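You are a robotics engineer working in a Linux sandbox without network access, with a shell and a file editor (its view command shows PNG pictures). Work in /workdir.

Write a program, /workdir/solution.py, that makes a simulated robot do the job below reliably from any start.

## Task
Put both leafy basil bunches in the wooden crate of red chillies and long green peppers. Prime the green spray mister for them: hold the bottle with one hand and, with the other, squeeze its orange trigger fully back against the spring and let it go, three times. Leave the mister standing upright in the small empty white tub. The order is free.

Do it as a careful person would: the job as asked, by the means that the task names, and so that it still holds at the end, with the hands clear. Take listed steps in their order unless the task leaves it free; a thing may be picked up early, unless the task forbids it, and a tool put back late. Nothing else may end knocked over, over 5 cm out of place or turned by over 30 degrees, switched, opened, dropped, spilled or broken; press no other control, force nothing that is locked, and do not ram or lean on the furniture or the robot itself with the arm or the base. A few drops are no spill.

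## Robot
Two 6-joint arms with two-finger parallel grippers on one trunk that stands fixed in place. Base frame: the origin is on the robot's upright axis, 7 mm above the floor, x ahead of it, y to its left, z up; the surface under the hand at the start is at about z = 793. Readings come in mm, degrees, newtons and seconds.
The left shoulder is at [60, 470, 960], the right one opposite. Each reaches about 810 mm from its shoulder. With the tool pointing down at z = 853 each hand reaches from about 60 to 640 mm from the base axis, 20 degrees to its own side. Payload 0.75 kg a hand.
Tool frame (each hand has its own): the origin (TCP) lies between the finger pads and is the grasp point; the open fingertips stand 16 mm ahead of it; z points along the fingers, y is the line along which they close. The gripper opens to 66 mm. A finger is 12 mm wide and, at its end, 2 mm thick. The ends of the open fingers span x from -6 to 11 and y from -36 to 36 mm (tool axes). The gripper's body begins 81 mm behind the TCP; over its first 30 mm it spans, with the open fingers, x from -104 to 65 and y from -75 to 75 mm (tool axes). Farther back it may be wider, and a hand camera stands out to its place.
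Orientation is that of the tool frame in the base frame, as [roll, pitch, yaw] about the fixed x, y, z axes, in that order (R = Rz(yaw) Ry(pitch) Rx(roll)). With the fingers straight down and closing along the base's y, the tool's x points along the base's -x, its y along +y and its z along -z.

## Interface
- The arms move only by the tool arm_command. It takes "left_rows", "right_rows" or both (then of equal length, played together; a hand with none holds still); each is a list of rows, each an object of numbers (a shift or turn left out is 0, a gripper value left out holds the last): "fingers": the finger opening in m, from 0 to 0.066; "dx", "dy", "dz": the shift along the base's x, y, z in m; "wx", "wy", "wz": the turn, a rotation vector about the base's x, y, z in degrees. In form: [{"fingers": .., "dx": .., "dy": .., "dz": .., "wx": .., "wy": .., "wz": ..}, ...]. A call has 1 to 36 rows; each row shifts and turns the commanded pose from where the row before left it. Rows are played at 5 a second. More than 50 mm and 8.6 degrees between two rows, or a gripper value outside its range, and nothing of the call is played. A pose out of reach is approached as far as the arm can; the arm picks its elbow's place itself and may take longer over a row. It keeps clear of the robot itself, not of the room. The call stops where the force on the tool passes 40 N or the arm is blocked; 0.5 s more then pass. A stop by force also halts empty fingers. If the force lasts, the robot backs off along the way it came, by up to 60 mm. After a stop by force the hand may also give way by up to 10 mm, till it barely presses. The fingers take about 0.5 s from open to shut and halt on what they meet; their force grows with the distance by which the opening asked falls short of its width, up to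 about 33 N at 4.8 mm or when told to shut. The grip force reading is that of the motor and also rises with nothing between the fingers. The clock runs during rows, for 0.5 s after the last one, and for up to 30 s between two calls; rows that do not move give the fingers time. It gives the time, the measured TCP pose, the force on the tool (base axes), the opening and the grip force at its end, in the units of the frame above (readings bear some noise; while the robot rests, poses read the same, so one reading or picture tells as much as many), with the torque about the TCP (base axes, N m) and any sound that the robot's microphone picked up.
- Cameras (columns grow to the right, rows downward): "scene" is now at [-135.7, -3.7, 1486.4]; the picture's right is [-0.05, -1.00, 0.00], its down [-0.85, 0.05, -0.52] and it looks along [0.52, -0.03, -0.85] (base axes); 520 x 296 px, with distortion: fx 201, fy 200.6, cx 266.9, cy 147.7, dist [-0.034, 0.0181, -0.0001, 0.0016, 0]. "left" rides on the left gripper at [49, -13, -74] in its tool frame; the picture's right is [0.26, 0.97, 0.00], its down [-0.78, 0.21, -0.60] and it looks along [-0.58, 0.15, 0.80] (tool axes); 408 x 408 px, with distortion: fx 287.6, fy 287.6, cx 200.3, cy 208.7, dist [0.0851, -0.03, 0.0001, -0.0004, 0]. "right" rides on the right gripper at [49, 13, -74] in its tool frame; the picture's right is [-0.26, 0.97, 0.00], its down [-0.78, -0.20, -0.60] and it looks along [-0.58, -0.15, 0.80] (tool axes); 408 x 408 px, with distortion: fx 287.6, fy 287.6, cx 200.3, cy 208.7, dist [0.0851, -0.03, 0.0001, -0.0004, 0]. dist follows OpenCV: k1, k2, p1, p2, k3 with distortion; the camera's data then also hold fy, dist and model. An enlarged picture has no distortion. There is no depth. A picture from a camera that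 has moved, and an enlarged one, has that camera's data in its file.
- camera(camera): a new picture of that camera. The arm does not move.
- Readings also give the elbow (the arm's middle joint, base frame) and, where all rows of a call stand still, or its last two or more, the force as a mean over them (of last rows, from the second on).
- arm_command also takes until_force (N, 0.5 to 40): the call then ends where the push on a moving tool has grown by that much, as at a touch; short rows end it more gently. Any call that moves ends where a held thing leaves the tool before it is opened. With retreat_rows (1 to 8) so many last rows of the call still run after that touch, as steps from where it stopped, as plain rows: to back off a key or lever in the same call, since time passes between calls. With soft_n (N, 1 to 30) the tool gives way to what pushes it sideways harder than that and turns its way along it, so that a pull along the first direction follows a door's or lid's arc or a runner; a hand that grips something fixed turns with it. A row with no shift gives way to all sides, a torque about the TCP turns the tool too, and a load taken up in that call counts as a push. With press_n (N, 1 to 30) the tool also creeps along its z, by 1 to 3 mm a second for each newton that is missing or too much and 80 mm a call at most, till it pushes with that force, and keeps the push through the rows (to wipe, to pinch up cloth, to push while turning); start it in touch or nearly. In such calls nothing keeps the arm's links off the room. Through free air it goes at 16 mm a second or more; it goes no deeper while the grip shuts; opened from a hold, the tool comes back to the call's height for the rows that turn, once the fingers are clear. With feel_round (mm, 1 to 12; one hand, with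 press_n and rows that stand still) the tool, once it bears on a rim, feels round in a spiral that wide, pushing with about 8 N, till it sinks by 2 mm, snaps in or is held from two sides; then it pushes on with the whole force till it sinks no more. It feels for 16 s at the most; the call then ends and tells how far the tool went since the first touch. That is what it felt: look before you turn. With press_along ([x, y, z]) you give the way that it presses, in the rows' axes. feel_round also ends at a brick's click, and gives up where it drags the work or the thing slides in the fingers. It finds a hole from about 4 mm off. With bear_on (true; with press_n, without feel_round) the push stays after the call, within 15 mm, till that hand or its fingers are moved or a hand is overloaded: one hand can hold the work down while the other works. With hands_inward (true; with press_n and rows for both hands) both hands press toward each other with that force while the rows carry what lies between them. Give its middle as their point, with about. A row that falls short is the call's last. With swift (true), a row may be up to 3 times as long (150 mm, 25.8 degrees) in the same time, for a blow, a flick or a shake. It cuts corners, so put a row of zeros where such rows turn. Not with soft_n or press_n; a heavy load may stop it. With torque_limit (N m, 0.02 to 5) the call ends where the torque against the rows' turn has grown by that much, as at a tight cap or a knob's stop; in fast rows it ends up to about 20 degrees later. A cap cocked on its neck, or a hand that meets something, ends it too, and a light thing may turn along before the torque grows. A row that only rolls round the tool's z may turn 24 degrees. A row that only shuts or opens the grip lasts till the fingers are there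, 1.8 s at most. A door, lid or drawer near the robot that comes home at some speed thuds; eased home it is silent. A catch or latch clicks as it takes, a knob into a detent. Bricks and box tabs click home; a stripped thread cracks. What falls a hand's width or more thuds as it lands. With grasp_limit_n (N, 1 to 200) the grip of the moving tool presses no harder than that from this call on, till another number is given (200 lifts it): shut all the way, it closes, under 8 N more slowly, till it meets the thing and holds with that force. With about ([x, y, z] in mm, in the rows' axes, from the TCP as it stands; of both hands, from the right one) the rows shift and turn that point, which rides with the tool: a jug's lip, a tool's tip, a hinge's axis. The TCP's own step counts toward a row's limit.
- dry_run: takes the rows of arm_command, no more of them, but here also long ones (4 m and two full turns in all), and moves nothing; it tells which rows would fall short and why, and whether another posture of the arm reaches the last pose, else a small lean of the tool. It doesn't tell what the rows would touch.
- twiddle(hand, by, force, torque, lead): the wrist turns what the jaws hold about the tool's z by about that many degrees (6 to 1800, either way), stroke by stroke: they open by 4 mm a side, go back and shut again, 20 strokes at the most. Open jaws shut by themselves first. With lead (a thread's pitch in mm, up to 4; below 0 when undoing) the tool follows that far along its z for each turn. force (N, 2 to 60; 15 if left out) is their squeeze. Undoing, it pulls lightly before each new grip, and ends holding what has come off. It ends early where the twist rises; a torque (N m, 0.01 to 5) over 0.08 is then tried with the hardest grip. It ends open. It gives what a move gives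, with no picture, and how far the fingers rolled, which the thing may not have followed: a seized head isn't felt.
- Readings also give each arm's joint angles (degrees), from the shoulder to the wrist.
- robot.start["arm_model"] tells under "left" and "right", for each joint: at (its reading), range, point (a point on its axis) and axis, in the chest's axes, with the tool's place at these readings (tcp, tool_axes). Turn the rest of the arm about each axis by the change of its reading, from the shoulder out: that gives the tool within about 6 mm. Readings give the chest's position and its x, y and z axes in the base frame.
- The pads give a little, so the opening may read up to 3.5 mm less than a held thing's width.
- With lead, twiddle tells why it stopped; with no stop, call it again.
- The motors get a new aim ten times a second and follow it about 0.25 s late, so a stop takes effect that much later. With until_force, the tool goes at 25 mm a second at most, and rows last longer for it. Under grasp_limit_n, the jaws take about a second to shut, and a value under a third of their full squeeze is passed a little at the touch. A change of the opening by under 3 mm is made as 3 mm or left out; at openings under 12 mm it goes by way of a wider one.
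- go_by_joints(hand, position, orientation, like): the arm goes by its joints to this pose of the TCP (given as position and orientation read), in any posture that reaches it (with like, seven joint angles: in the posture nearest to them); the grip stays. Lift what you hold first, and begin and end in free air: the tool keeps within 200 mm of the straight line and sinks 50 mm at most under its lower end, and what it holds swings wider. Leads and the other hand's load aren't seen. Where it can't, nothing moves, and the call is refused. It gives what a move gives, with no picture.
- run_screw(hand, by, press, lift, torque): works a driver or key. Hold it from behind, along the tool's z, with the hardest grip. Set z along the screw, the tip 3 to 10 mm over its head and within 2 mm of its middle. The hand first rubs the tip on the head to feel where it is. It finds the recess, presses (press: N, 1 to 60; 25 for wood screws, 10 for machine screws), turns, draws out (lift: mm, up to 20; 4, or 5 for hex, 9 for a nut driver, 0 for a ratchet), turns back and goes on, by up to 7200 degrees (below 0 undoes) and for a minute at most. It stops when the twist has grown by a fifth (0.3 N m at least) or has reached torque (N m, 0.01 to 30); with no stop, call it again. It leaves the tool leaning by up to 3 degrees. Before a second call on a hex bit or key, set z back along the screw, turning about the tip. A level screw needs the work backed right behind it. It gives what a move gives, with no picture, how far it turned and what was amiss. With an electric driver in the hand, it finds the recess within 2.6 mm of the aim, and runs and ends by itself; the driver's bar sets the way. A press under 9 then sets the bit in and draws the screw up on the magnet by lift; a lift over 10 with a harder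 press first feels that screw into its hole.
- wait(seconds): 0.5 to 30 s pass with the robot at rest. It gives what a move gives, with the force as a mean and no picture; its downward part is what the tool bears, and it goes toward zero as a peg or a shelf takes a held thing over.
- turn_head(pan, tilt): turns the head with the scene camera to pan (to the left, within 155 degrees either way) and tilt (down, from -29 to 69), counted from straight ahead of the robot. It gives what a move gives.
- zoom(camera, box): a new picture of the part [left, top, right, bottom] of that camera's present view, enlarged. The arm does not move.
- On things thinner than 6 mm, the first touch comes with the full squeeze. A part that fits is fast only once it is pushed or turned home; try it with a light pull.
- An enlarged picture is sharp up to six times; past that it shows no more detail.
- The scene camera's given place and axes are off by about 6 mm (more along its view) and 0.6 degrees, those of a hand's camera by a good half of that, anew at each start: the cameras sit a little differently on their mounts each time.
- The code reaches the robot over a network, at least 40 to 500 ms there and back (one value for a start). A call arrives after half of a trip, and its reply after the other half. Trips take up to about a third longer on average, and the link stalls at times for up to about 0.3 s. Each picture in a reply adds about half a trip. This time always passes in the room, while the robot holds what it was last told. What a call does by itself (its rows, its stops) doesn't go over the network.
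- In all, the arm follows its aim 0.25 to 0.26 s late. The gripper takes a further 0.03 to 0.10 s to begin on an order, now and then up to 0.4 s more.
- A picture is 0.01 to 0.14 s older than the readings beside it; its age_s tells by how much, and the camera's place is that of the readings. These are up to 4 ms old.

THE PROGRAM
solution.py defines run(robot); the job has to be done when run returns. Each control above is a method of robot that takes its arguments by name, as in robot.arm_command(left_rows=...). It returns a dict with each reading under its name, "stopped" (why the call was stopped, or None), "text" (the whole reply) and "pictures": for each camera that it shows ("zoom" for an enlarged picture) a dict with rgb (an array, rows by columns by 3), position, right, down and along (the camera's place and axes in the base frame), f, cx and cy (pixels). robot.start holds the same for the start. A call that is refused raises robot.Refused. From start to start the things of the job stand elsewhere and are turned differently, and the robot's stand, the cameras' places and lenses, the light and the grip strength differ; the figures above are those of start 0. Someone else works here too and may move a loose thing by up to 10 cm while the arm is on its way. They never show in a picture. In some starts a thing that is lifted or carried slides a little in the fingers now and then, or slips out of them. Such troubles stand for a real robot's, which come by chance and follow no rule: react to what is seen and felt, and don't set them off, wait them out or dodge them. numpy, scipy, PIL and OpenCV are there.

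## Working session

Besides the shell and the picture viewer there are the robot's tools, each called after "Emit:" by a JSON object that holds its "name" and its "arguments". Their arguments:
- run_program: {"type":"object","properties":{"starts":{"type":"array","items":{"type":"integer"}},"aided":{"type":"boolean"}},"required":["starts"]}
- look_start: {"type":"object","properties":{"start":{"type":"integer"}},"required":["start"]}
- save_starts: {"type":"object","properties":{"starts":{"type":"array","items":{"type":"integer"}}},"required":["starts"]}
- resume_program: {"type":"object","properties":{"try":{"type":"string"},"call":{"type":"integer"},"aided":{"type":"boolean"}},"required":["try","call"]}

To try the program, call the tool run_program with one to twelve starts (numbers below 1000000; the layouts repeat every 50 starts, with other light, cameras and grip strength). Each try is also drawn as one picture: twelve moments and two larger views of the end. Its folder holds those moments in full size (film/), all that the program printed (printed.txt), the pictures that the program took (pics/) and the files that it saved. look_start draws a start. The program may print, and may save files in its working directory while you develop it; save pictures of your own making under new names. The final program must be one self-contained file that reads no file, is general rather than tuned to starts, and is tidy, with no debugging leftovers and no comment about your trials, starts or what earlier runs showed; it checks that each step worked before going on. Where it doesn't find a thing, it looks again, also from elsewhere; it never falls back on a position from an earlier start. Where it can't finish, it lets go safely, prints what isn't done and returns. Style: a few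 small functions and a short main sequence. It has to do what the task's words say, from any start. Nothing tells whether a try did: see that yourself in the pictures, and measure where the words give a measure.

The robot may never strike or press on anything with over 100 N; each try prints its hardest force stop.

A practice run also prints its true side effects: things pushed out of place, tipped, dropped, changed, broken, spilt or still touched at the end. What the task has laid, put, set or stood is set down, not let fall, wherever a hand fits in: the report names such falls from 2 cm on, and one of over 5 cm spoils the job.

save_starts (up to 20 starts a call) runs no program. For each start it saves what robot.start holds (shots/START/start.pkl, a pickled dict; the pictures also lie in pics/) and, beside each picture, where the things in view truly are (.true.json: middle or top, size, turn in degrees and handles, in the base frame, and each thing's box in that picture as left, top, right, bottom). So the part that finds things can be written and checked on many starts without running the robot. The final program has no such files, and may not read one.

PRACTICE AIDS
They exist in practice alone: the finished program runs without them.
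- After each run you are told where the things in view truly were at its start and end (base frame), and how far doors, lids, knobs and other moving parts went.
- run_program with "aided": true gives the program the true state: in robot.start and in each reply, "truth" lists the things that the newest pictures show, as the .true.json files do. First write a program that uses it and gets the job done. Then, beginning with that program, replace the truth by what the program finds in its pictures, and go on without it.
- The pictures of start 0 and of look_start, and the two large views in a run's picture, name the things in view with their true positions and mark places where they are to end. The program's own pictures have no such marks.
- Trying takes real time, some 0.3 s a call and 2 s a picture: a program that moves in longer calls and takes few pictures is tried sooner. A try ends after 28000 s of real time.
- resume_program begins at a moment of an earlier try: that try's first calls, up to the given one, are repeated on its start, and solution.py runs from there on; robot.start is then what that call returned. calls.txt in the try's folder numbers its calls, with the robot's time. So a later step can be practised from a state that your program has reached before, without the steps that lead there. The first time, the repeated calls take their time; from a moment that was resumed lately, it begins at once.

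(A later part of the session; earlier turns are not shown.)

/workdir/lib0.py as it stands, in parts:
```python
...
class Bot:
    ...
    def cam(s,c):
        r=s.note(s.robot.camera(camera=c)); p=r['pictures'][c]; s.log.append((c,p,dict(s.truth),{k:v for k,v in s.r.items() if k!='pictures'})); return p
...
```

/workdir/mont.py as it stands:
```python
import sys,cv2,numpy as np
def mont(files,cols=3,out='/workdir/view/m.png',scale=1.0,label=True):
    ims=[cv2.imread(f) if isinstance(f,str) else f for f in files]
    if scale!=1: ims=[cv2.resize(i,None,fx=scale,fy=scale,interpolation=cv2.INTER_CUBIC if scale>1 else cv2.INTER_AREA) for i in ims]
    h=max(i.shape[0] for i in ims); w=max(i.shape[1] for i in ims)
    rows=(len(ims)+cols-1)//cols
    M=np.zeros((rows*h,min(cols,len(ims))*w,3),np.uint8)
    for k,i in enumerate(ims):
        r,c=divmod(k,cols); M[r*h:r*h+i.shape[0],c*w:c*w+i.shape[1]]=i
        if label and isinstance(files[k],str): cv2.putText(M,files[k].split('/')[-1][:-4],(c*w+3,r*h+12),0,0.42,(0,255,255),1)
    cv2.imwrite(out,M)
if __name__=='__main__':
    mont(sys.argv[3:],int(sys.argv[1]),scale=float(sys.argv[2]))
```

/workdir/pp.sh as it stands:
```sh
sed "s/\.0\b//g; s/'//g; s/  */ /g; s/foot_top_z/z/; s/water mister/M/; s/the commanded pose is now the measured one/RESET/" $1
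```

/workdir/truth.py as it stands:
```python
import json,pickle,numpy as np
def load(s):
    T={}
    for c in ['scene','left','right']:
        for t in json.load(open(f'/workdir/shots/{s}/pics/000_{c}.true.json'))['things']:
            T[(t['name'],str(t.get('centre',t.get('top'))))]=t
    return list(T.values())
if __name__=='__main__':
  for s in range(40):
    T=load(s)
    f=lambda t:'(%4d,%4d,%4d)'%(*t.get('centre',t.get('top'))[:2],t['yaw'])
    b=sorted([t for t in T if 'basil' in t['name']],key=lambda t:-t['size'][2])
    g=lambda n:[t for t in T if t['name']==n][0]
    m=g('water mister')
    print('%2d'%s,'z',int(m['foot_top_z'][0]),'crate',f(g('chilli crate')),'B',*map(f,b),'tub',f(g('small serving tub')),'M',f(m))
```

View /workdir/view/m.png

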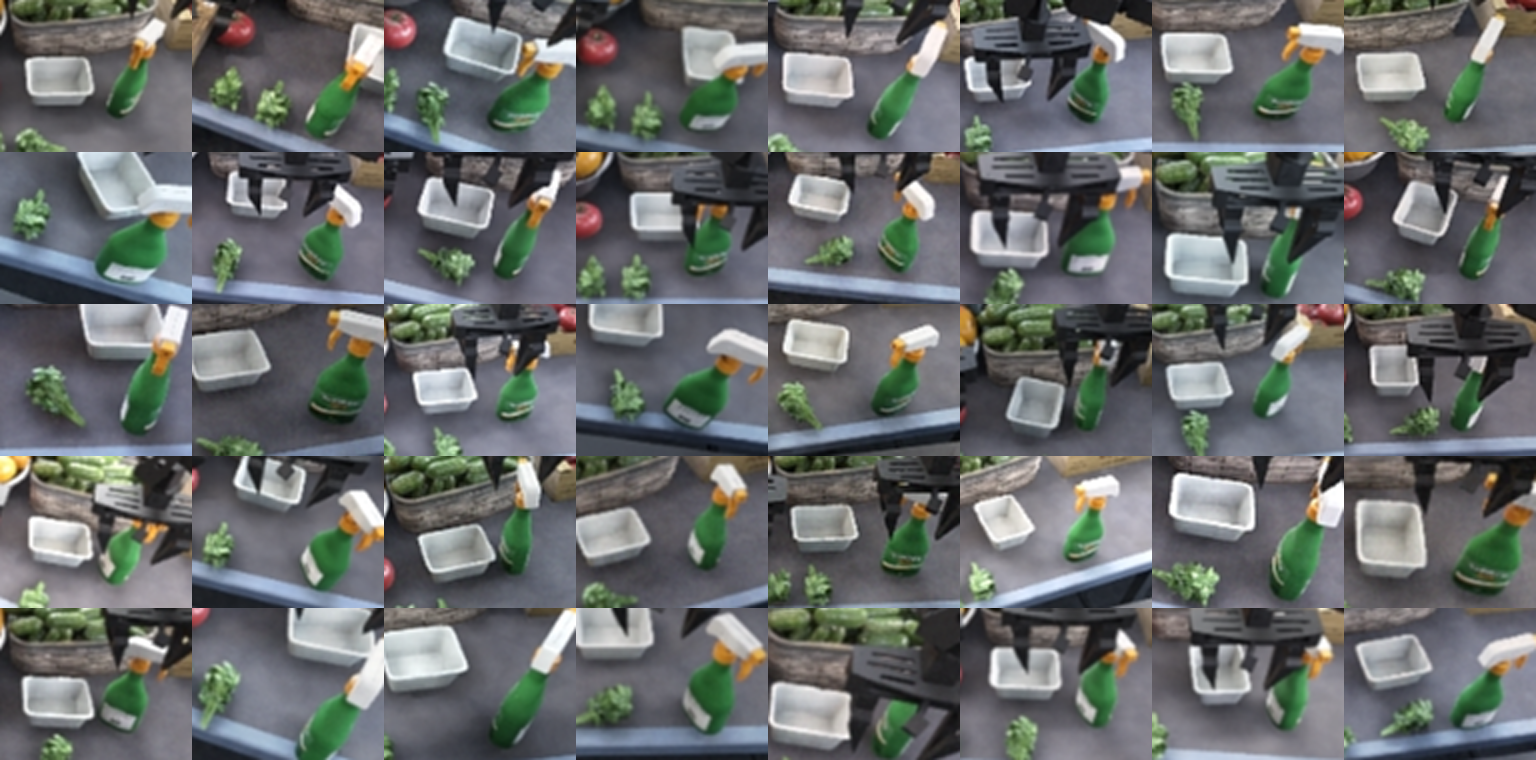

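Emit:
{"name": "run_program", "arguments": {"starts": [1,3,7,8,16,17,21,24,29,31,33,36], "aided": true}}

```text
start 1: the program ran to its end; ended at 8 s after 7 calls; force stops 0; side effects: none; picture: runs/009_start1/film.png
truly, at the start (base frame, mm): basil bunch middle [391.0, 13.0, 841.0], turned -3.0 degrees; chilli crate middle [459.0, 258.0, 846.0], turned -93.0 degrees; basil bunch middle [387.0, -76.0, 833.0], turned -3.0 degrees; water mister middle [372.0, -163.0, 917.0], turned -21.0 degrees; water mister trigger middle [343.0, -152.0, 985.0], turned to -0.0 degrees (shut 0.0, open 20.0); small serving tub top [540.0, -250.0, 808.0], turned 174.0 degrees; red chilli middle [375.0, 193.0, 818.0], turned 104.0 degrees; red chilli middle [433.0, 180.0, 817.0], turned 179.0 degrees; red chilli middle [440.0, 162.0, 820.0], turned -172.0 degrees; red chilli middle [456.0, 152.0, 833.0], turned -178.0 degrees; small serving tub middle [540.0, -250.0, 832.0], turned 174.0 degrees; long green pepper middle [423.0, 279.0, 856.0], turned 81.0 degrees; red chilli middle [458.0, 190.0, 833.0], turned -173.0 degrees; long green pepper middle [383.0, 325.0, 873.0], turned -113.0 degrees; long green pepper middle [363.0, 297.0, 831.0], turned 86.0 degrees; long green pepper middle [384.0, 292.0, 829.0], turned 82.0 degrees
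truly, at the end (base frame, mm): basil bunch middle [391.0, 13.0, 841.0], turned -3.0 degrees; chilli crate middle [459.0, 258.0, 846.0], turned -93.0 degrees; basil bunch middle [387.0, -76.0, 833.0], turned -3.0 degrees; water mister middle [372.0, -163.0, 917.0], turned -21.0 degrees; water mister trigger middle [343.0, -152.0, 985.0], turned to -0.0 degrees (shut 0.0, open 20.0); small serving tub top [540.0, -250.0, 808.0], turned 174.0 degrees; long green pepper middle [375.0, 349.0, 864.0], turned -102.0 degrees; long green pepper middle [383.0, 325.0, 873.0], turned -113.0 degrees; long green pepper middle [430.0, 318.0, 879.0], turned 91.0 degrees; long green pepper middle [406.0, 321.0, 864.0], turned -102.0 degrees; long green pepper middle [400.0, 330.0, 848.0], turned -110.0 degrees; long green pepper middle [466.0, 387.0, 841.0], turned -5.0 degrees; long green pepper middle [437.0, 400.0, 818.0], turned -13.0 degrees; long green pepper middle [461.0, 288.0, 875.0], turned 96.0 degrees; long green pepper middle [425.0, 361.0, 821.0], turned -43.0 degrees; long green pepper middle [363.0, 297.0, 831.0], turned 86.0 degrees
truly, parts that move: water mister trigger turns from 0 (shut) to 20 (open) degrees: -0 at the start, -0 to -0 on the way, -0 at the end

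start 3: the program ran to its end; ended at 6 s after 7 calls; force stops 0; side effects: none; picture: runs/009_start3/film.png
truly, at the start (base frame, mm): basil bunch middle [340.0, 2.0, 829.0], turned 5.0 degrees; chilli crate middle [372.0, 254.0, 834.0], turned -85.0 degrees; basil bunch middle [348.0, -87.0, 821.0], turned 5.0 degrees; water mister middle [374.0, -199.0, 905.0], turned 110.0 degrees; water mister trigger middle [384.0, -227.0, 973.0], turned to -0.0 degrees (shut 0.0, open 20.0); small serving tub top [507.0, -192.0, 796.0], turned 8.0 degrees; red chilli middle [334.0, 140.0, 805.0], turned 10.0 degrees; red chilli middle [282.0, 175.0, 804.0], turned 103.0 degrees; red chilli middle [298.0, 178.0, 806.0], turned 112.0 degrees; red chilli middle [357.0, 173.0, 805.0], turned -173.0 degrees; red chilli middle [384.0, 148.0, 821.0], turned -170.0 degrees; red chilli middle [366.0, 156.0, 808.0], turned -164.0 degrees; long green pepper middle [334.0, 270.0, 844.0], turned 89.0 degrees; red chilli middle [381.0, 186.0, 821.0], turned -165.0 degrees; red chilli middle [378.0, 122.0, 803.0], turned -13.0 degrees; long green pepper middle [370.0, 284.0, 863.0], turned 104.0 degrees
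truly, at the end (base frame, mm): basil bunch middle [340.0, 2.0, 829.0], turned 5.0 degrees; chilli crate middle [372.0, 254.0, 834.0], turned -85.0 degrees; basil bunch middle [348.0, -87.0, 821.0], turned 5.0 degrees; water mister middle [374.0, -199.0, 905.0], turned 110.0 degrees; water mister trigger middle [384.0, -227.0, 973.0], turned to -0.0 degrees (shut 0.0, open 20.0); small serving tub top [507.0, -192.0, 796.0], turned 8.0 degrees; long green pepper middle [335.0, 309.0, 867.0], turned 99.0 degrees; long green pepper middle [287.0, 309.0, 861.0], turned -104.0 degrees; long green pepper middle [276.0, 333.0, 852.0], turned -94.0 degrees; long green pepper middle [310.0, 308.0, 852.0], turned -94.0 degrees; orange tomato middle [531.0, 432.0, 902.0], turned -74.0 degrees; long green pepper middle [360.0, 383.0, 829.0], turned 3.0 degrees; long green pepper middle [370.0, 284.0, 863.0], turned 104.0 degrees; long green pepper middle [304.0, 317.0, 836.0], turned -102.0 degrees; long green pepper middle [330.0, 391.0, 806.0], turned -5.0 degrees; long green pepper middle [373.0, 349.0, 823.0], turned 33.0 degrees
truly, parts that move: water mister trigger turns from 0 (shut) to 20 (open) degrees: -0 at the start, -0 to -0 on the way, -0 at the end

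start 7: the program ran to its end; ended at 5 s after 7 calls; force stops 0; side effects: none; picture: runs/009_start7/film.png
truly, at the start (base frame, mm): basil bunch middle [322.0, -65.0, 827.0], turned -3.0 degrees; chilli crate middle [387.0, 182.0, 832.0], turned -93.0 degrees; basil bunch middle [310.0, -237.0, 819.0], turned 43.0 degrees; water mister middle [368.0, -382.0, 903.0], turned 140.0 degrees; small serving tub top [441.0, -237.0, 794.0], turned 85.0 degrees; orange tomato middle [568.0, 337.0, 900.0], turned -82.0 degrees; pickling cucumber middle [591.0, -249.0, 940.0], turned 91.0 degrees; yellow plum tomato middle [666.0, 442.0, 921.0], turned 20.0 degrees; long green pepper middle [393.0, 310.0, 827.0], turned -4.0 degrees; small serving tub middle [441.0, -237.0, 818.0], turned 85.0 degrees; yellow plum tomato middle [661.0, 371.0, 919.0], turned -35.0 degrees; long green pepper middle [410.0, 333.0, 804.0], turned -18.0 degrees; long green pepper middle [358.0, 241.0, 865.0], turned 91.0 degrees; orange tomato middle [639.0, 287.0, 947.0], turned -70.0 degrees; long green pepper middle [303.0, 272.0, 849.0], turned -102.0 degrees; orange tomato middle [581.0, 255.0, 914.0], turned -75.0 degrees
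truly, at the end (base frame, mm): basil bunch middle [322.0, -65.0, 827.0], turned -3.0 degrees; chilli crate middle [387.0, 182.0, 832.0], turned -93.0 degrees; basil bunch middle [310.0, -237.0, 819.0], turned 43.0 degrees; water mister middle [368.0, -382.0, 903.0], turned 140.0 degrees; small serving tub top [441.0, -237.0, 794.0], turned 85.0 degrees; long green pepper middle [303.0, 272.0, 849.0], turned -102.0 degrees; long green pepper middle [311.0, 247.0, 859.0], turned -112.0 degrees; long green pepper middle [358.0, 241.0, 865.0], turned 91.0 degrees; long green pepper middle [393.0, 310.0, 827.0], turned -4.0 degrees; long green pepper middle [334.0, 243.0, 850.0], turned -101.0 degrees; long green pepper middle [365.0, 323.0, 804.0], turned -12.0 degrees; long green pepper middle [328.0, 253.0, 834.0], turned -110.0 degrees; long green pepper middle [410.0, 333.0, 804.0], turned -18.0 degrees; orange tomato middle [568.0, 337.0, 900.0], turned -82.0 degrees; long green pepper middle [353.0, 283.0, 807.0], turned -43.0 degrees; long green pepper middle [401.0, 275.0, 821.0], turned 26.0 degrees

start 8: the program ran to its end; ended at 6 s after 7 calls; force stops 0; side effects: none; picture: runs/009_start8/film.png
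truly, at the start (base frame, mm): basil bunch middle [325.0, 114.0, 844.0], turned 3.0 degrees; chilli crate middle [365.0, 366.0, 849.0], turned -87.0 degrees; basil bunch middle [346.0, -20.0, 836.0], turned -2.0 degrees; water mister middle [293.0, -184.0, 920.0], turned 103.0 degrees; water mister trigger middle [299.0, -214.0, 988.0], turned to -0.0 degrees (shut 0.0, open 20.0); small serving tub top [445.0, -145.0, 811.0], turned 31.0 degrees; red chilli middle [374.0, 259.0, 836.0], turned -172.0 degrees; red chilli middle [348.0, 285.0, 820.0], turned -175.0 degrees; red chilli middle [289.0, 291.0, 821.0], turned 111.0 degrees; pink beef tomato middle [457.0, 148.0, 844.0], turned -78.0 degrees; yellow oxheart tomato middle [525.0, 245.0, 946.0], turned -75.0 degrees; red chilli middle [372.0, 297.0, 836.0], turned -166.0 degrees; small serving tub middle [445.0, -145.0, 835.0], turned 31.0 degrees; yellow oxheart tomato middle [554.0, 159.0, 932.0], turned -73.0 degrees; red chilli middle [430.0, 281.0, 858.0], turned -148.0 degrees; red chilli middle [405.0, 292.0, 823.0], turned 171.0 degrees
truly, at the end (base frame, mm): basil bunch middle [325.0, 114.0, 844.0], turned 3.0 degrees; chilli crate middle [365.0, 366.0, 849.0], turned -87.0 degrees; basil bunch middle [346.0, -20.0, 836.0], turned -2.0 degrees; water mister middle [293.0, -184.0, 920.0], turned 103.0 degrees; water mister trigger middle [299.0, -214.0, 988.0], turned to -0.0 degrees (shut 0.0, open 20.0); small serving tub top [445.0, -145.0, 811.0], turned 31.0 degrees; long green pepper middle [329.0, 421.0, 882.0], turned 97.0 degrees; long green pepper middle [282.0, 423.0, 876.0], turned -106.0 degrees; long green pepper middle [305.0, 421.0, 867.0], turned -96.0 degrees; long green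 pepper middle [272.0, 447.0, 867.0], turned -96.0 degrees; long green pepper middle [364.0, 395.0, 878.0], turned 102.0 degrees; long green pepper middle [352.0, 396.0, 863.0], turned 90.0 degrees; long green pepper middle [299.0, 431.0, 851.0], turned -104.0 degrees; long green pepper middle [371.0, 402.0, 861.0], turned -92.0 degrees; long green pepper middle [327.0, 382.0, 859.0], turned 88.0 degrees; long green pepper middle [404.0, 396.0, 867.0], turned -123.0 degrees
truly, parts that move: water mister trigger turns from 0 (shut) to 20 (open) degrees: -0 at the start, -0 to -0 on the way, -0 at the end

start 16: the program ran to its end; ended at 6 s after 7 calls; force stops 0; side effects: none; picture: runs/009_start16/film.png
truly, at the start (base frame, mm): basil bunch middle [325.0, -37.0, 841.0], turned -4.0 degrees; chilli crate middle [394.0, 208.0, 846.0], turned -94.0 degrees; basil bunch middle [342.0, -183.0, 833.0], turned -138.0 degrees; water mister middle [307.0, -305.0, 917.0], turned -31.0 degrees; water mister trigger middle [281.0, -289.0, 985.0], turned to -0.0 degrees (shut 0.0, open 20.0); small serving tub top [468.0, -321.0, 808.0], turned 84.0 degrees; pickling cucumber middle [604.0, -304.0, 934.0], turned -69.0 degrees; pickling cucumber middle [591.0, -226.0, 954.0], turned 90.0 degrees; pickling cucumber middle [597.0, -314.0, 906.0], turned -84.0 degrees; small serving tub middle [468.0, -321.0, 832.0], turned 84.0 degrees; pickling cucumber middle [631.0, -296.0, 944.0], turned 111.0 degrees; pickling cucumber middle [590.0, -227.0, 909.0], turned 118.0 degrees; red chilli middle [391.0, 101.0, 833.0], turned -179.0 degrees; red chilli middle [375.0, 112.0, 820.0], turned -173.0 degrees; pickling cucumber middle [620.0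, -389.0, 901.0], turned -89.0 degrees; red chilli middle [368.0, 130.0, 817.0], turned 178.0 degrees
truly, at the end (base frame, mm): basil bunch middle [325.0, -37.0, 841.0], turned -4.0 degrees; chilli crate middle [394.0, 208.0, 846.0], turned -94.0 degrees; basil bunch middle [342.0, -183.0, 833.0], turned -138.0 degrees; water mister middle [307.0, -305.0, 917.0], turned -31.0 degrees; water mister trigger middle [281.0, -289.0, 985.0], turned to -0.0 degrees (shut 0.0, open 20.0); small serving tub top [468.0, -321.0, 808.0], turned 84.0 degrees; long green pepper middle [312.0, 300.0, 863.0], turned -103.0 degrees; long green pepper middle [319.0, 275.0, 873.0], turned -113.0 degrees; long green pepper middle [366.0, 268.0, 879.0], turned 90.0 degrees; long green pepper middle [342.0, 270.0, 864.0], turned -102.0 degrees; long green pepper middle [402.0, 337.0, 841.0], turned -5.0 degrees; long green pepper middle [337.0, 280.0, 848.0], turned -111.0 degrees; long green pepper middle [374.0, 349.0, 818.0], turned -13.0 degrees; long green pepper middle [420.0, 359.0, 818.0], turned -19.0 degrees; long green pepper middle [361.0, 310.0, 821.0], turned -43.0 degrees; long green pepper middle [410.0, 301.0, 835.0], turned 25.0 degrees
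truly, parts that move: water mister trigger turns from 0 (shut) to 20 (open) degrees: -0 at the start, -0 to -0 on the way, -0 at the end

start 17: the program ran to its end; ended at 4 s after 7 calls; force stops 0; side effects: none; picture: runs/009_start17/film.png
truly, at the start (base frame, mm): basil bunch middle [307.0, -86.0, 827.0], turned 1.0 degrees; chilli crate middle [356.0, 164.0, 832.0], turned -89.0 degrees; basil bunch middle [272.0, -193.0, 819.0], turned 54.0 degrees; water mister middle [331.0, -392.0, 903.0], turned -116.0 degrees; water mister trigger middle [344.0, -364.0, 971.0], turned to -0.0 degrees (shut 0.0, open 20.0); small serving tub top [450.0, -235.0, 794.0], turned -89.0 degrees; orange tomato middle [526.0, 331.0, 900.0], turned -78.0 degrees; yellow plum tomato middle [616.0, 442.0, 921.0], turned 24.0 degrees; yellow plum tomato middle [616.0, 371.0, 919.0], turned -32.0 degrees; yellow plum tomato middle [649.0, 417.0, 941.0], turned 91.0 degrees; orange tomato middle [600.0, 286.0, 947.0], turned -67.0 degrees; yellow plum tomato middle [632.0, 408.0, 901.0], turned 153.0 degrees; yellow plum tomato middle [621.0, 438.0, 878.0], turned 3.0 degrees; yellow plum tomato middle [611.0, 397.0, 876.0], turned 74.0 degrees; orange tomato middle [544.0, 250.0, 914.0], turned -71.0 degrees; yellow plum tomato middle [661.0, 351.0, 942.0], turned -134.0 degrees
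truly, at the end (base frame, mm): basil bunch middle [307.0, -86.0, 827.0], turned 1.0 degrees; chilli crate middle [356.0, 164.0, 832.0], turned -89.0 degrees; basil bunch middle [272.0, -193.0, 819.0], turned 54.0 degrees; water mister middle [331.0, -392.0, 903.0], turned -116.0 degrees; water mister trigger middle [344.0, -364.0, 971.0], turned to -0.0 degrees (shut 0.0, open 20.0); small serving tub top [450.0, -235.0, 794.0], turned -89.0 degrees; orange tomato middle [526.0, 331.0, 900.0], turned -78.0 degrees; long green pepper middle [353.0, 293.0, 828.0], turned 0.0 degrees; long green pepper middle [266.0, 249.0, 850.0], turned -98.0 degrees; long green pepper middle [322.0, 221.0, 866.0], turned 95.0 degrees; long green pepper middle [275.0, 225.0, 859.0], turned -108.0 degrees; long green pepper middle [369.0, 317.0, 804.0], turned -15.0 degrees; long green pepper middle [324.0, 304.0, 804.0], turned -8.0 degrees; yellow plum tomato middle [616.0, 442.0, 921.0], turned 24.0 degrees; long green pepper middle [298.0, 222.0, 850.0], turned -98.0 degrees; long green pepper middle [363.0, 259.0, 821.0], turned 29.0 degrees
truly, parts that move: water mister trigger turns from 0 (shut) to 20 (open) degrees: -0 at the start, -0 to -0 on the way, -0 at the end

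start 21: the program ran to its end; ended at 5 s after 7 calls; force stops 0; side effects: none; picture: runs/009_start21/film.png
truly, at the start (base frame, mm): basil bunch middle [393.0, 7.0, 844.0], turned -7.0 degrees; chilli crate middle [473.0, 248.0, 848.0], turned -97.0 degrees; basil bunch middle [350.0, -171.0, 836.0], turned -12.0 degrees; water mister middle [521.0, -299.0, 920.0], turned 171.0 degrees; water mister trigger middle [552.0, -304.0, 988.0], turned to -0.0 degrees (shut 0.0, open 20.0); small serving tub top [522.0, -182.0, 810.0], turned -20.0 degrees; small serving tub middle [522.0, -182.0, 835.0], turned -20.0 degrees; red chilli middle [387.0, 188.0, 820.0], turned 101.0 degrees; red chilli middle [443.0, 172.0, 819.0], turned 176.0 degrees; red chilli middle [449.0, 153.0, 822.0], turned -176.0 degrees; red chilli middle [465.0, 142.0, 836.0], turned 179.0 degrees; pickling cucumber middle [649.0, -194.0, 956.0], turned 87.0 degrees; red chilli middle [469.0, 180.0, 836.0], turned -176.0 degrees; pink beef tomato middle [528.0, 19.0, 844.0], turned -88.0 degrees; pickling cucumber middle [643.0, -165.0, 908.0], turned 83.0 degrees; pickling cucumber middle [648.0, -195.0, 912.0], turned 115.0 degrees
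truly, at the end (base frame, mm): basil bunch middle [393.0, 7.0, 844.0], turned -7.0 degrees; chilli crate middle [473.0, 248.0, 848.0], turned -97.0 degrees; basil bunch middle [350.0, -171.0, 836.0], turned -12.0 degrees; water mister middle [521.0, -299.0, 920.0], turned 171.0 degrees; small serving tub top [522.0, -182.0, 810.0], turned -20.0 degrees; long green pepper middle [395.0, 344.0, 866.0], turned -106.0 degrees; long green pepper middle [401.0, 319.0, 876.0], turned -116.0 degrees; long green pepper middle [424.0, 313.0, 867.0], turned -105.0 degrees; long green pepper middle [448.0, 309.0, 882.0], turned 88.0 degrees; long green pepper middle [419.0, 324.0, 851.0], turned -113.0 degrees; long green pepper middle [488.0, 377.0, 844.0], turned -8.0 degrees; long green pepper middle [380.0, 292.0, 834.0], turned 83.0 degrees; long green pepper middle [460.0, 391.0, 820.0], turned -16.0 degrees; long green pepper middle [445.0, 352.0, 823.0], turned -46.0 degrees; long green pepper middle [477.0, 278.0, 877.0], turned 93.0 degrees; long green pepper middle [439.0, 271.0, 859.0], turned 78.0 degrees
truly, parts that move: water mister trigger turns from 0 (shut) to 20 (open) degrees: -0 at the start, -0 to -0 on the way, -0 at the end

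start 24: the program ran to its end; ended at 7 s after 7 calls; force stops 0; side effects: none; picture: runs/009_start24/film.png
truly, at the start (base frame, mm): basil bunch middle [380.0, 94.0, 836.0], turned 165.0 degrees; chilli crate middle [488.0, 338.0, 841.0], turned -96.0 degrees; basil bunch middle [365.0, -64.0, 828.0], turned -6.0 degrees; water mister middle [506.0, -223.0, 912.0], turned 15.0 degrees; water mister trigger middle [476.0, -231.0, 980.0], turned to -0.0 degrees (shut 0.0, open 20.0); small serving tub top [529.0, -88.0, 803.0], turned 99.0 degrees; small serving tub middle [529.0, -88.0, 827.0], turned 99.0 degrees; red chilli middle [458.0, 261.0, 812.0], turned 176.0 degrees; red chilli middle [480.0, 231.0, 828.0], turned 179.0 degrees; pickling cucumber middle [665.0, -105.0, 949.0], turned 88.0 degrees; red chilli middle [484.0, 269.0, 829.0], turned -176.0 degrees; pink beef tomato middle [543.0, 108.0, 836.0], turned -87.0 degrees; long green pepper middle [453.0, 360.0, 851.0], turned 78.0 degrees; red chilli middle [516.0, 258.0, 815.0], turned 161.0 degrees; pickling cucumber middle [674.0, -183.0, 930.0], turned -71.0 degrees; red chilli middle [475.0, 292.0, 811.0], turned 177.0 degrees
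truly, at the end (base frame, mm): basil bunch middle [380.0, 94.0, 836.0], turned 165.0 degrees; chilli crate middle [488.0, 338.0, 841.0], turned -96.0 degrees; basil bunch middle [365.0, -64.0, 828.0], turned -6.0 degrees; water mister middle [506.0, -223.0, 912.0], turned 15.0 degrees; water mister trigger middle [476.0, -231.0, 980.0], turned to -0.0 degrees (shut 0.0, open 20.0); small serving tub top [529.0, -88.0, 803.0], turned 99.0 degrees; long green pepper middle [415.0, 408.0, 868.0], turned -115.0 degrees; long green pepper middle [409.0, 433.0, 859.0], turned -105.0 degrees; long green pepper middle [462.0, 399.0, 875.0], turned 88.0 degrees; long green pepper middle [438.0, 403.0, 859.0], turned -105.0 degrees; long green pepper middle [433.0, 413.0, 843.0], turned -113.0 degrees; long green pepper middle [453.0, 360.0, 851.0], turned 78.0 degrees; long green pepper middle [492.0, 367.0, 870.0], turned 93.0 degrees; long green pepper middle [480.0, 370.0, 856.0], turned 80.0 degrees; long green pepper middle [415.0, 375.0, 824.0], turned 79.0 degrees; long green pepper middle [500.0, 373.0, 853.0], turned -101.0 degrees
truly, parts that move: water mister trigger turns from 0 (shut) to 20 (open) degrees: -0 at the start, -0 to -0 on the way, -0 at the end

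start 29: the program ran to its end; ended at 6 s after 7 calls; force stops 0; side effects: none; picture: runs/009_start29/film.png
truly, at the start (base frame, mm): basil bunch middle [295.0, -75.0, 834.0], turned -172.0 degrees; chilli crate middle [366.0, 191.0, 839.0], turned -86.0 degrees; basil bunch middle [338.0, -150.0, 827.0], turned 4.0 degrees; water mister middle [358.0, -401.0, 911.0], turned -85.0 degrees; water mister trigger middle [355.0, -370.0, 978.0], turned to -0.0 degrees (shut 0.0, open 20.0); small serving tub top [476.0, -248.0, 801.0], turned 8.0 degrees; red chilli middle [377.0, 85.0, 826.0], turned -171.0 degrees; red chilli middle [359.0, 93.0, 813.0], turned -165.0 degrees; red chilli middle [350.0, 110.0, 810.0], turned -174.0 degrees; red chilli middle [291.0, 116.0, 811.0], turned 112.0 degrees; red chilli middle [276.0, 113.0, 809.0], turned 103.0 degrees; yellow oxheart tomato middle [529.0, 74.0, 937.0], turned -74.0 degrees; red chilli middle [374.0, 123.0, 827.0], turned -165.0 degrees; red chilli middle [422.0, 73.0, 812.0], turned 177.0 degrees; pink beef tomato middle [462.0, -24.0, 834.0], turned -77.0 degrees; red chilli middle [432.0, 108.0, 848.0], turned -147.0 degrees
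truly, at the end (base frame, mm): basil bunch middle [295.0, -75.0, 834.0], turned -172.0 degrees; chilli crate middle [366.0, 191.0, 839.0], turned -86.0 degrees; basil bunch middle [338.0, -150.0, 827.0], turned 4.0 degrees; water mister middle [358.0, -401.0, 911.0], turned -85.0 degrees; water mister trigger middle [355.0, -370.0, 978.0], turned to -0.0 degrees (shut 0.0, open 20.0); small serving tub top [476.0, -248.0, 801.0], turned 8.0 degrees; orange tomato middle [527.0, 367.0, 907.0], turned -75.0 degrees; long green pepper middle [271.0, 271.0, 857.0], turned -95.0 degrees; long green pepper middle [356.0, 320.0, 835.0], turned 3.0 degrees; long green pepper middle [329.0, 246.0, 873.0], turned 98.0 degrees; long green pepper middle [282.0, 247.0, 867.0], turned -105.0 degrees; long green pepper middle [370.0, 344.0, 811.0], turned -11.0 degrees; long green pepper middle [326.0, 329.0, 811.0], turned -5.0 degrees; long green pepper middle [305.0, 246.0, 858.0], turned -95.0 degrees; long green pepper middle [368.0, 286.0, 829.0], turned 33.0 degrees; long green pepper middle [298.0, 255.0, 842.0], turned -103.0 degrees
truly, parts that move: water mister trigger turns from 0 (shut) to 20 (open) degrees: -0 at the start, -0 to -0 on the way, -0 at the end

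start 31: the program ran to its end; ended at 7 s after 7 calls; force stops 0; side effects: none; picture: runs/009_start31/film.png
truly, at the start (base frame, mm): basil bunch middle [340.0, 53.0, 830.0], turned 7.0 degrees; chilli crate middle [362.0, 306.0, 835.0], turned -83.0 degrees; basil bunch middle [302.0, -54.0, 822.0], turned -84.0 degrees; water mister middle [420.0, -262.0, 906.0], turned -101.0 degrees; water mister trigger middle [426.0, -232.0, 974.0], turned to -0.0 degrees (shut 0.0, open 20.0); small serving tub top [458.0, -117.0, 797.0], turned 4.0 degrees; red chilli middle [379.0, 201.0, 822.0], turned -168.0 degrees; small serving tub middle [458.0, -117.0, 821.0], turned 4.0 degrees; red chilli middle [276.0, 223.0, 805.0], turned 106.0 degrees; red chilli middle [351.0, 224.0, 806.0], turned -171.0 degrees; red chilli middle [361.0, 208.0, 809.0], turned -162.0 degrees; red chilli middle [292.0, 227.0, 807.0], turned 114.0 degrees; red chilli middle [374.0, 239.0, 822.0], turned -163.0 degrees; red chilli middle [425.0, 190.0, 807.0], turned 179.0 degrees; yellow oxheart tomato middle [531.0, 197.0, 932.0], turned -71.0 degrees; pink beef tomato middle [469.0, 95.0, 830.0], turned -74.0 degrees
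truly, at the end (base frame, mm): basil bunch middle [340.0, 53.0, 830.0], turned 7.0 degrees; chilli crate middle [362.0, 306.0, 835.0], turned -83.0 degrees; basil bunch middle [302.0, -54.0, 822.0], turned -84.0 degrees; water mister middle [420.0, -262.0, 906.0], turned -101.0 degrees; water mister trigger middle [426.0, -232.0, 974.0], turned to -0.0 degrees (shut 0.0, open 20.0); small serving tub top [458.0, -117.0, 797.0], turned 4.0 degrees; long green pepper middle [324.0, 360.0, 868.0], turned 101.0 degrees; long green pepper middle [276.0, 358.0, 862.0], turned -102.0 degrees; long green pepper middle [264.0, 381.0, 853.0], turned -92.0 degrees; long green pepper middle [299.0, 358.0, 853.0], turned -92.0 degrees; long green pepper middle [359.0, 336.0, 864.0], turned 106.0 degrees; long green pepper middle [347.0, 434.0, 830.0], turned 6.0 degrees; orange tomato middle [515.0, 490.0, 903.0], turned -72.0 degrees; long green pepper middle [292.0, 367.0, 837.0], turned -100.0 degrees; long green pepper middle [367.0, 343.0, 847.0], turned -88.0 degrees; long green pepper middle [348.0, 336.0, 849.0], turned 94.0 degrees
truly, parts that move: water mister trigger turns from 0 (shut) to 20 (open) degrees: -0 at the start, -0 to -0 on the way, -0 at the end

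start 33: the program ran to its end; ended at 9 s after 7 calls; force stops 0; side effects: none; picture: runs/009_start33/film.png
truly, at the start (base frame, mm): basil bunch middle [336.0, 47.0, 844.0], turned -4.0 degrees; chilli crate middle [405.0, 292.0, 848.0], turned -94.0 degrees; basil bunch middle [304.0, -24.0, 836.0], turned 177.0 degrees; water mister middle [284.0, -192.0, 920.0], turned 163.0 degrees; water mister trigger middle [313.0, -201.0, 988.0], turned to -0.0 degrees (shut 0.0, open 20.0); small serving tub top [485.0, -185.0, 810.0], turned 93.0 degrees; red chilli middle [401.0, 185.0, 836.0], turned -179.0 degrees; red chilli middle [385.0, 196.0, 822.0], turned -173.0 degrees; red chilli middle [379.0, 214.0, 819.0], turned 178.0 degrees; red chilli middle [321.0, 228.0, 820.0], turned 104.0 degrees; pink beef tomato middle [470.0, 65.0, 844.0], turned -85.0 degrees; red chilli middle [404.0, 224.0, 836.0], turned -173.0 degrees; red chilli middle [445.0, 167.0, 821.0], turned 169.0 degrees; yellow oxheart tomato middle [550.0, 153.0, 946.0], turned -82.0 degrees; red chilli middle [460.0, 201.0, 858.0], turned -155.0 degrees; red chilli middle [436.0, 214.0, 822.0], turned 164.0 degrees
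truly, at the end (base frame, mm): basil bunch middle [336.0, 47.0, 844.0], turned -4.0 degrees; chilli crate middle [405.0, 292.0, 848.0], turned -94.0 degrees; basil bunch middle [304.0, -24.0, 836.0], turned 177.0 degrees; water mister middle [284.0, -192.0, 920.0], turned 163.0 degrees; small serving tub top [485.0, -185.0, 810.0], turned 93.0 degrees; long green pepper middle [330.0, 359.0, 876.0], turned -113.0 degrees; long green pepper middle [323.0, 384.0, 866.0], turned -103.0 degrees; long green pepper middle [377.0, 352.0, 882.0], turned 90.0 degrees; long green pepper middle [353.0, 355.0, 867.0], turned -103.0 degrees; long green pepper middle [347.0, 365.0, 851.0], turned -111.0 degrees; long green pepper middle [408.0, 322.0, 877.0], turned 95.0 degrees; long green pepper middle [413.0, 421.0, 844.0], turned -5.0 degrees; long green pepper middle [396.0, 324.0, 863.0], turned 83.0 degrees; long green pepper middle [416.0, 328.0, 861.0], turned -99.0 degrees; long green pepper middle [370.0, 313.0, 859.0], turned 81.0 degrees; long green pepper middle [385.0, 434.0, 820.0], turned -13.0 degrees
truly, parts that move: water mister trigger turns from 0 (shut) to 20 (open) degrees: -0 at the start, -0 to -0 on the way, -0 at the end

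start 36: the program ran to its end; ended at 6 s after 7 calls; force stops 0; side effects: none; picture: runs/009_start36/film.png
truly, at the start (base frame, mm): basil bunch middle [353.0, 62.0, 845.0], turned 6.0 degrees; chilli crate middle [380.0, 315.0, 850.0], turned -84.0 degrees; basil bunch middle [374.0, -65.0, 838.0], turned 14.0 degrees; water mister middle [532.0, -221.0, 922.0], turned 177.0 degrees; water mister trigger middle [562.0, -223.0, 989.0], turned to -0.0 degrees (shut 0.0, open 20.0); small serving tub top [509.0, -74.0, 812.0], turned -84.0 degrees; red chilli middle [308.0, 237.0, 822.0], turned 113.0 degrees; red chilli middle [367.0, 233.0, 821.0], turned -172.0 degrees; red chilli middle [395.0, 209.0, 837.0], turned -169.0 degrees; red chilli middle [377.0, 217.0, 824.0], turned -163.0 degrees; red chilli middle [391.0, 247.0, 838.0], turned -164.0 degrees; long green pepper middle [342.0, 329.0, 861.0], turned 91.0 degrees; long green pepper middle [378.0, 345.0, 879.0], turned 105.0 degrees; long green pepper middle [295.0, 368.0, 878.0], turned -103.0 degrees; red chilli middle [441.0, 198.0, 823.0], turned 178.0 degrees; long green pepper middle [342.0, 369.0, 884.0], turned 100.0 degrees
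truly, at the end (base frame, mm): basil bunch middle [353.0, 62.0, 845.0], turned 6.0 degrees; chilli crate middle [380.0, 315.0, 850.0], turned -84.0 degrees; basil bunch middle [374.0, -65.0, 838.0], turned 14.0 degrees; water mister middle [532.0, -221.0, 922.0], turned 177.0 degrees; small serving tub top [509.0, -74.0, 812.0], turned -84.0 degrees; long green pepper middle [342.0, 369.0, 884.0], turned 100.0 degrees; long green pepper middle [295.0, 368.0, 878.0], turned -103.0 degrees; long green pepper middle [283.0, 391.0, 868.0], turned -93.0 degrees; long green pepper middle [318.0, 368.0, 869.0], turned -93.0 degrees; long green pepper middle [378.0, 345.0, 879.0], turned 105.0 degrees; long green pepper middle [311.0, 377.0, 853.0], turned -101.0 degrees; long green pepper middle [366.0, 443.0, 846.0], turned 5.0 degrees; long green pepper middle [366.0, 345.0, 865.0], turned 93.0 degrees; long green pepper middle [385.0, 352.0, 862.0], turned -89.0 degrees; long green pepper middle [379.0, 409.0, 840.0], turned 35.0 degrees; long green pepper middle [342.0, 329.0, 861.0], turned 91.0 degrees
truly, parts that move: water mister trigger turns from 0 (shut) to 20 (open) degrees: -0 at the start, -0 to -0 on the way, -0 at the end
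```

```bash
cd /workdir
python3 - <<'E'
import pickle,glob
from cam import *
from mont import mont
ims=[]
for s in [1,7,8,17,21,24,29,33,36]:
    L=pickle.load(open(f'runs/009_start{s}/log.pkl','rb'))
    ims.append(np.ascontiguousarray(L[1][1]['rgb'][...,::-1]))
mont(ims,3)
E
```

```text
(no output)
```

View /workdir/view/m.png

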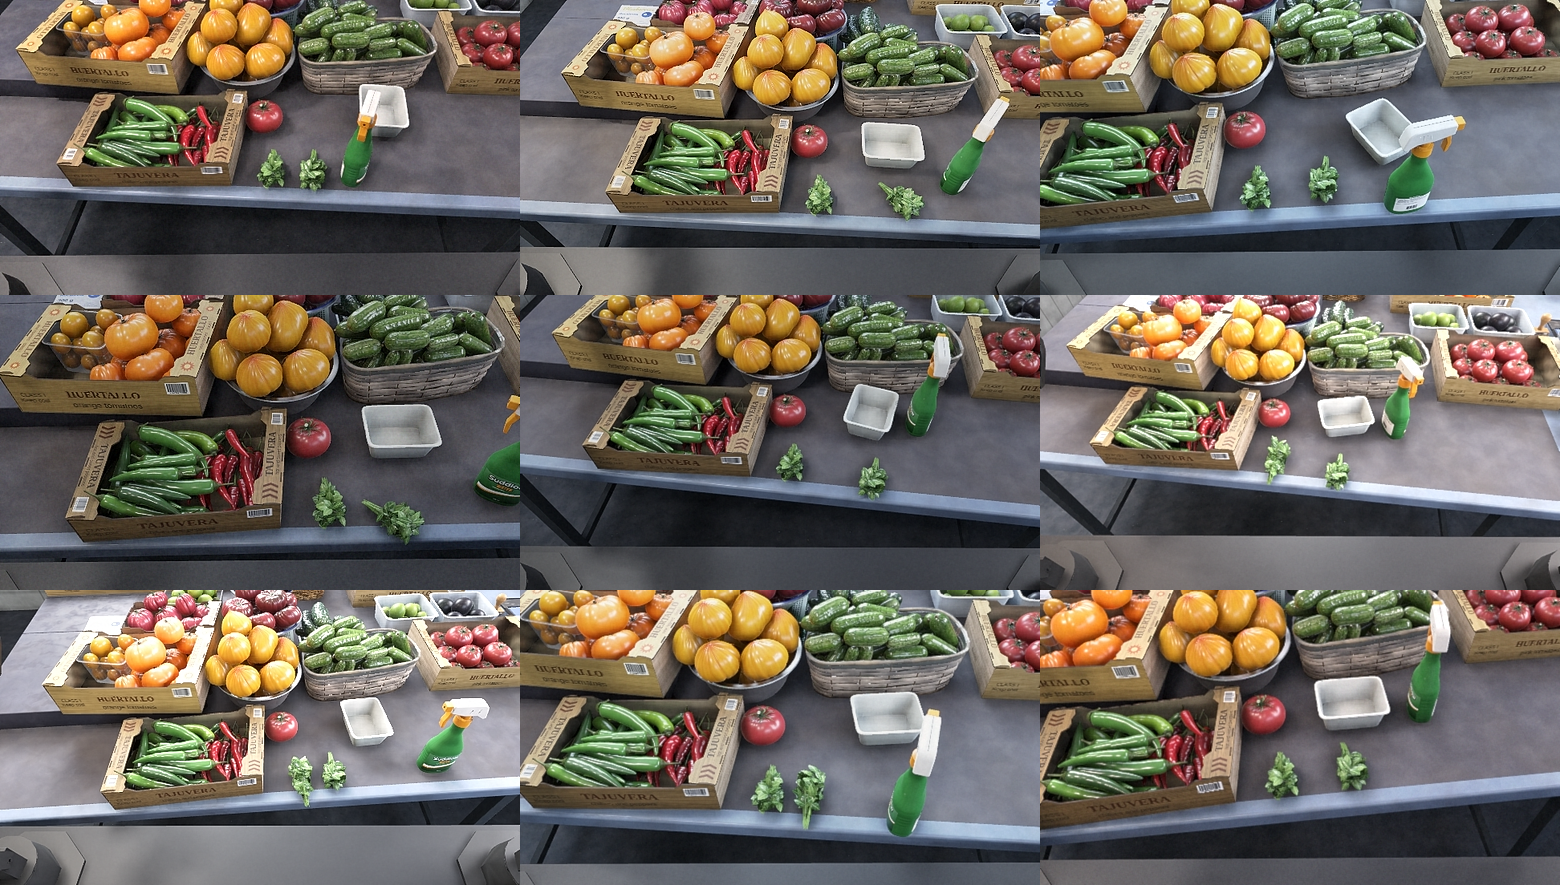

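```bash
cd /workdir; cat > vis.py <<'E'
import cv2
import numpy as np
from scipy.spatial import ConvexHull
from scipy.spatial.transform import Rotation

GREEN, ORANGE, WHITE, RED, WOOD, LEAF, PLASTIC = range(7)

def ramp(value, low, high):
    return np.clip((value - low) / (high - low), 0, 1)

def colours(rgb):
    rgb = cv2.GaussianBlur(rgb.astype(np.float32), (0, 0), 0.7)
    hue = cv2.cvtColor(rgb, cv2.COLOR_RGB2HSV)[..., 0]
    r, g, b = rgb.transpose(2, 0, 1)
    most, least = rgb.max(2), rgb.min(2)
    vivid = (most - least) / (most + 12)
    def near(middle, width):
        return ramp(abs((hue - middle + 180) % 360 - 180), width + 5, width - 3)
    green = ramp((g - np.maximum(r, b)) / (most + 12), 0.03, 0.16)
    return np.stack([green, near(33, 15) * ramp(vivid, 0.25, 0.65) * ramp(r, 30, 70),
                     ramp(least, 0.3 * np.percentile(least, 99.5), 0.9 * np.percentile(least, 99.5)) * ramp(vivid, 0.35, 0.15),
                     near(355, 17) * ramp(vivid, 0.3, 0.5), near(32, 20) * ramp(vivid, 0.12, 0.3),
                     green * near(95, 22), green * near(135, 17) * ramp(vivid, 0.35, 0.5)], -1).astype(np.float32)
E
python3 - <<'E'
import pickle,glob
from vis import *
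from mont import mont
ims=[]
def show(p):
    F=colours(p['rgb'])
    a=F[...,GREEN,None]*[0,255,0]+F[...,ORANGE,None]*[0,140,255]+F[...,WHITE,None]*[255,255,255]+F[...,RED,None]*[255,0,255]
    b=F[...,LEAF,None]*[0,255,0]+F[...,WOOD,None]*[0,140,255]+F[...,PLASTIC,None]*[255,0,0]
    return [np.ascontiguousarray(p['rgb'][...,::-1]),a.clip(0,255).astype('u1'),b.clip(0,255).astype('u1')]
for s in [8,17,29,31,24]:
    L=pickle.load(open(f'runs/009_start{s}/log.pkl','rb'))
    ims+=show(L[2][1])
mont(ims,3,scale=.9)
E
```

```text
(no output)
```

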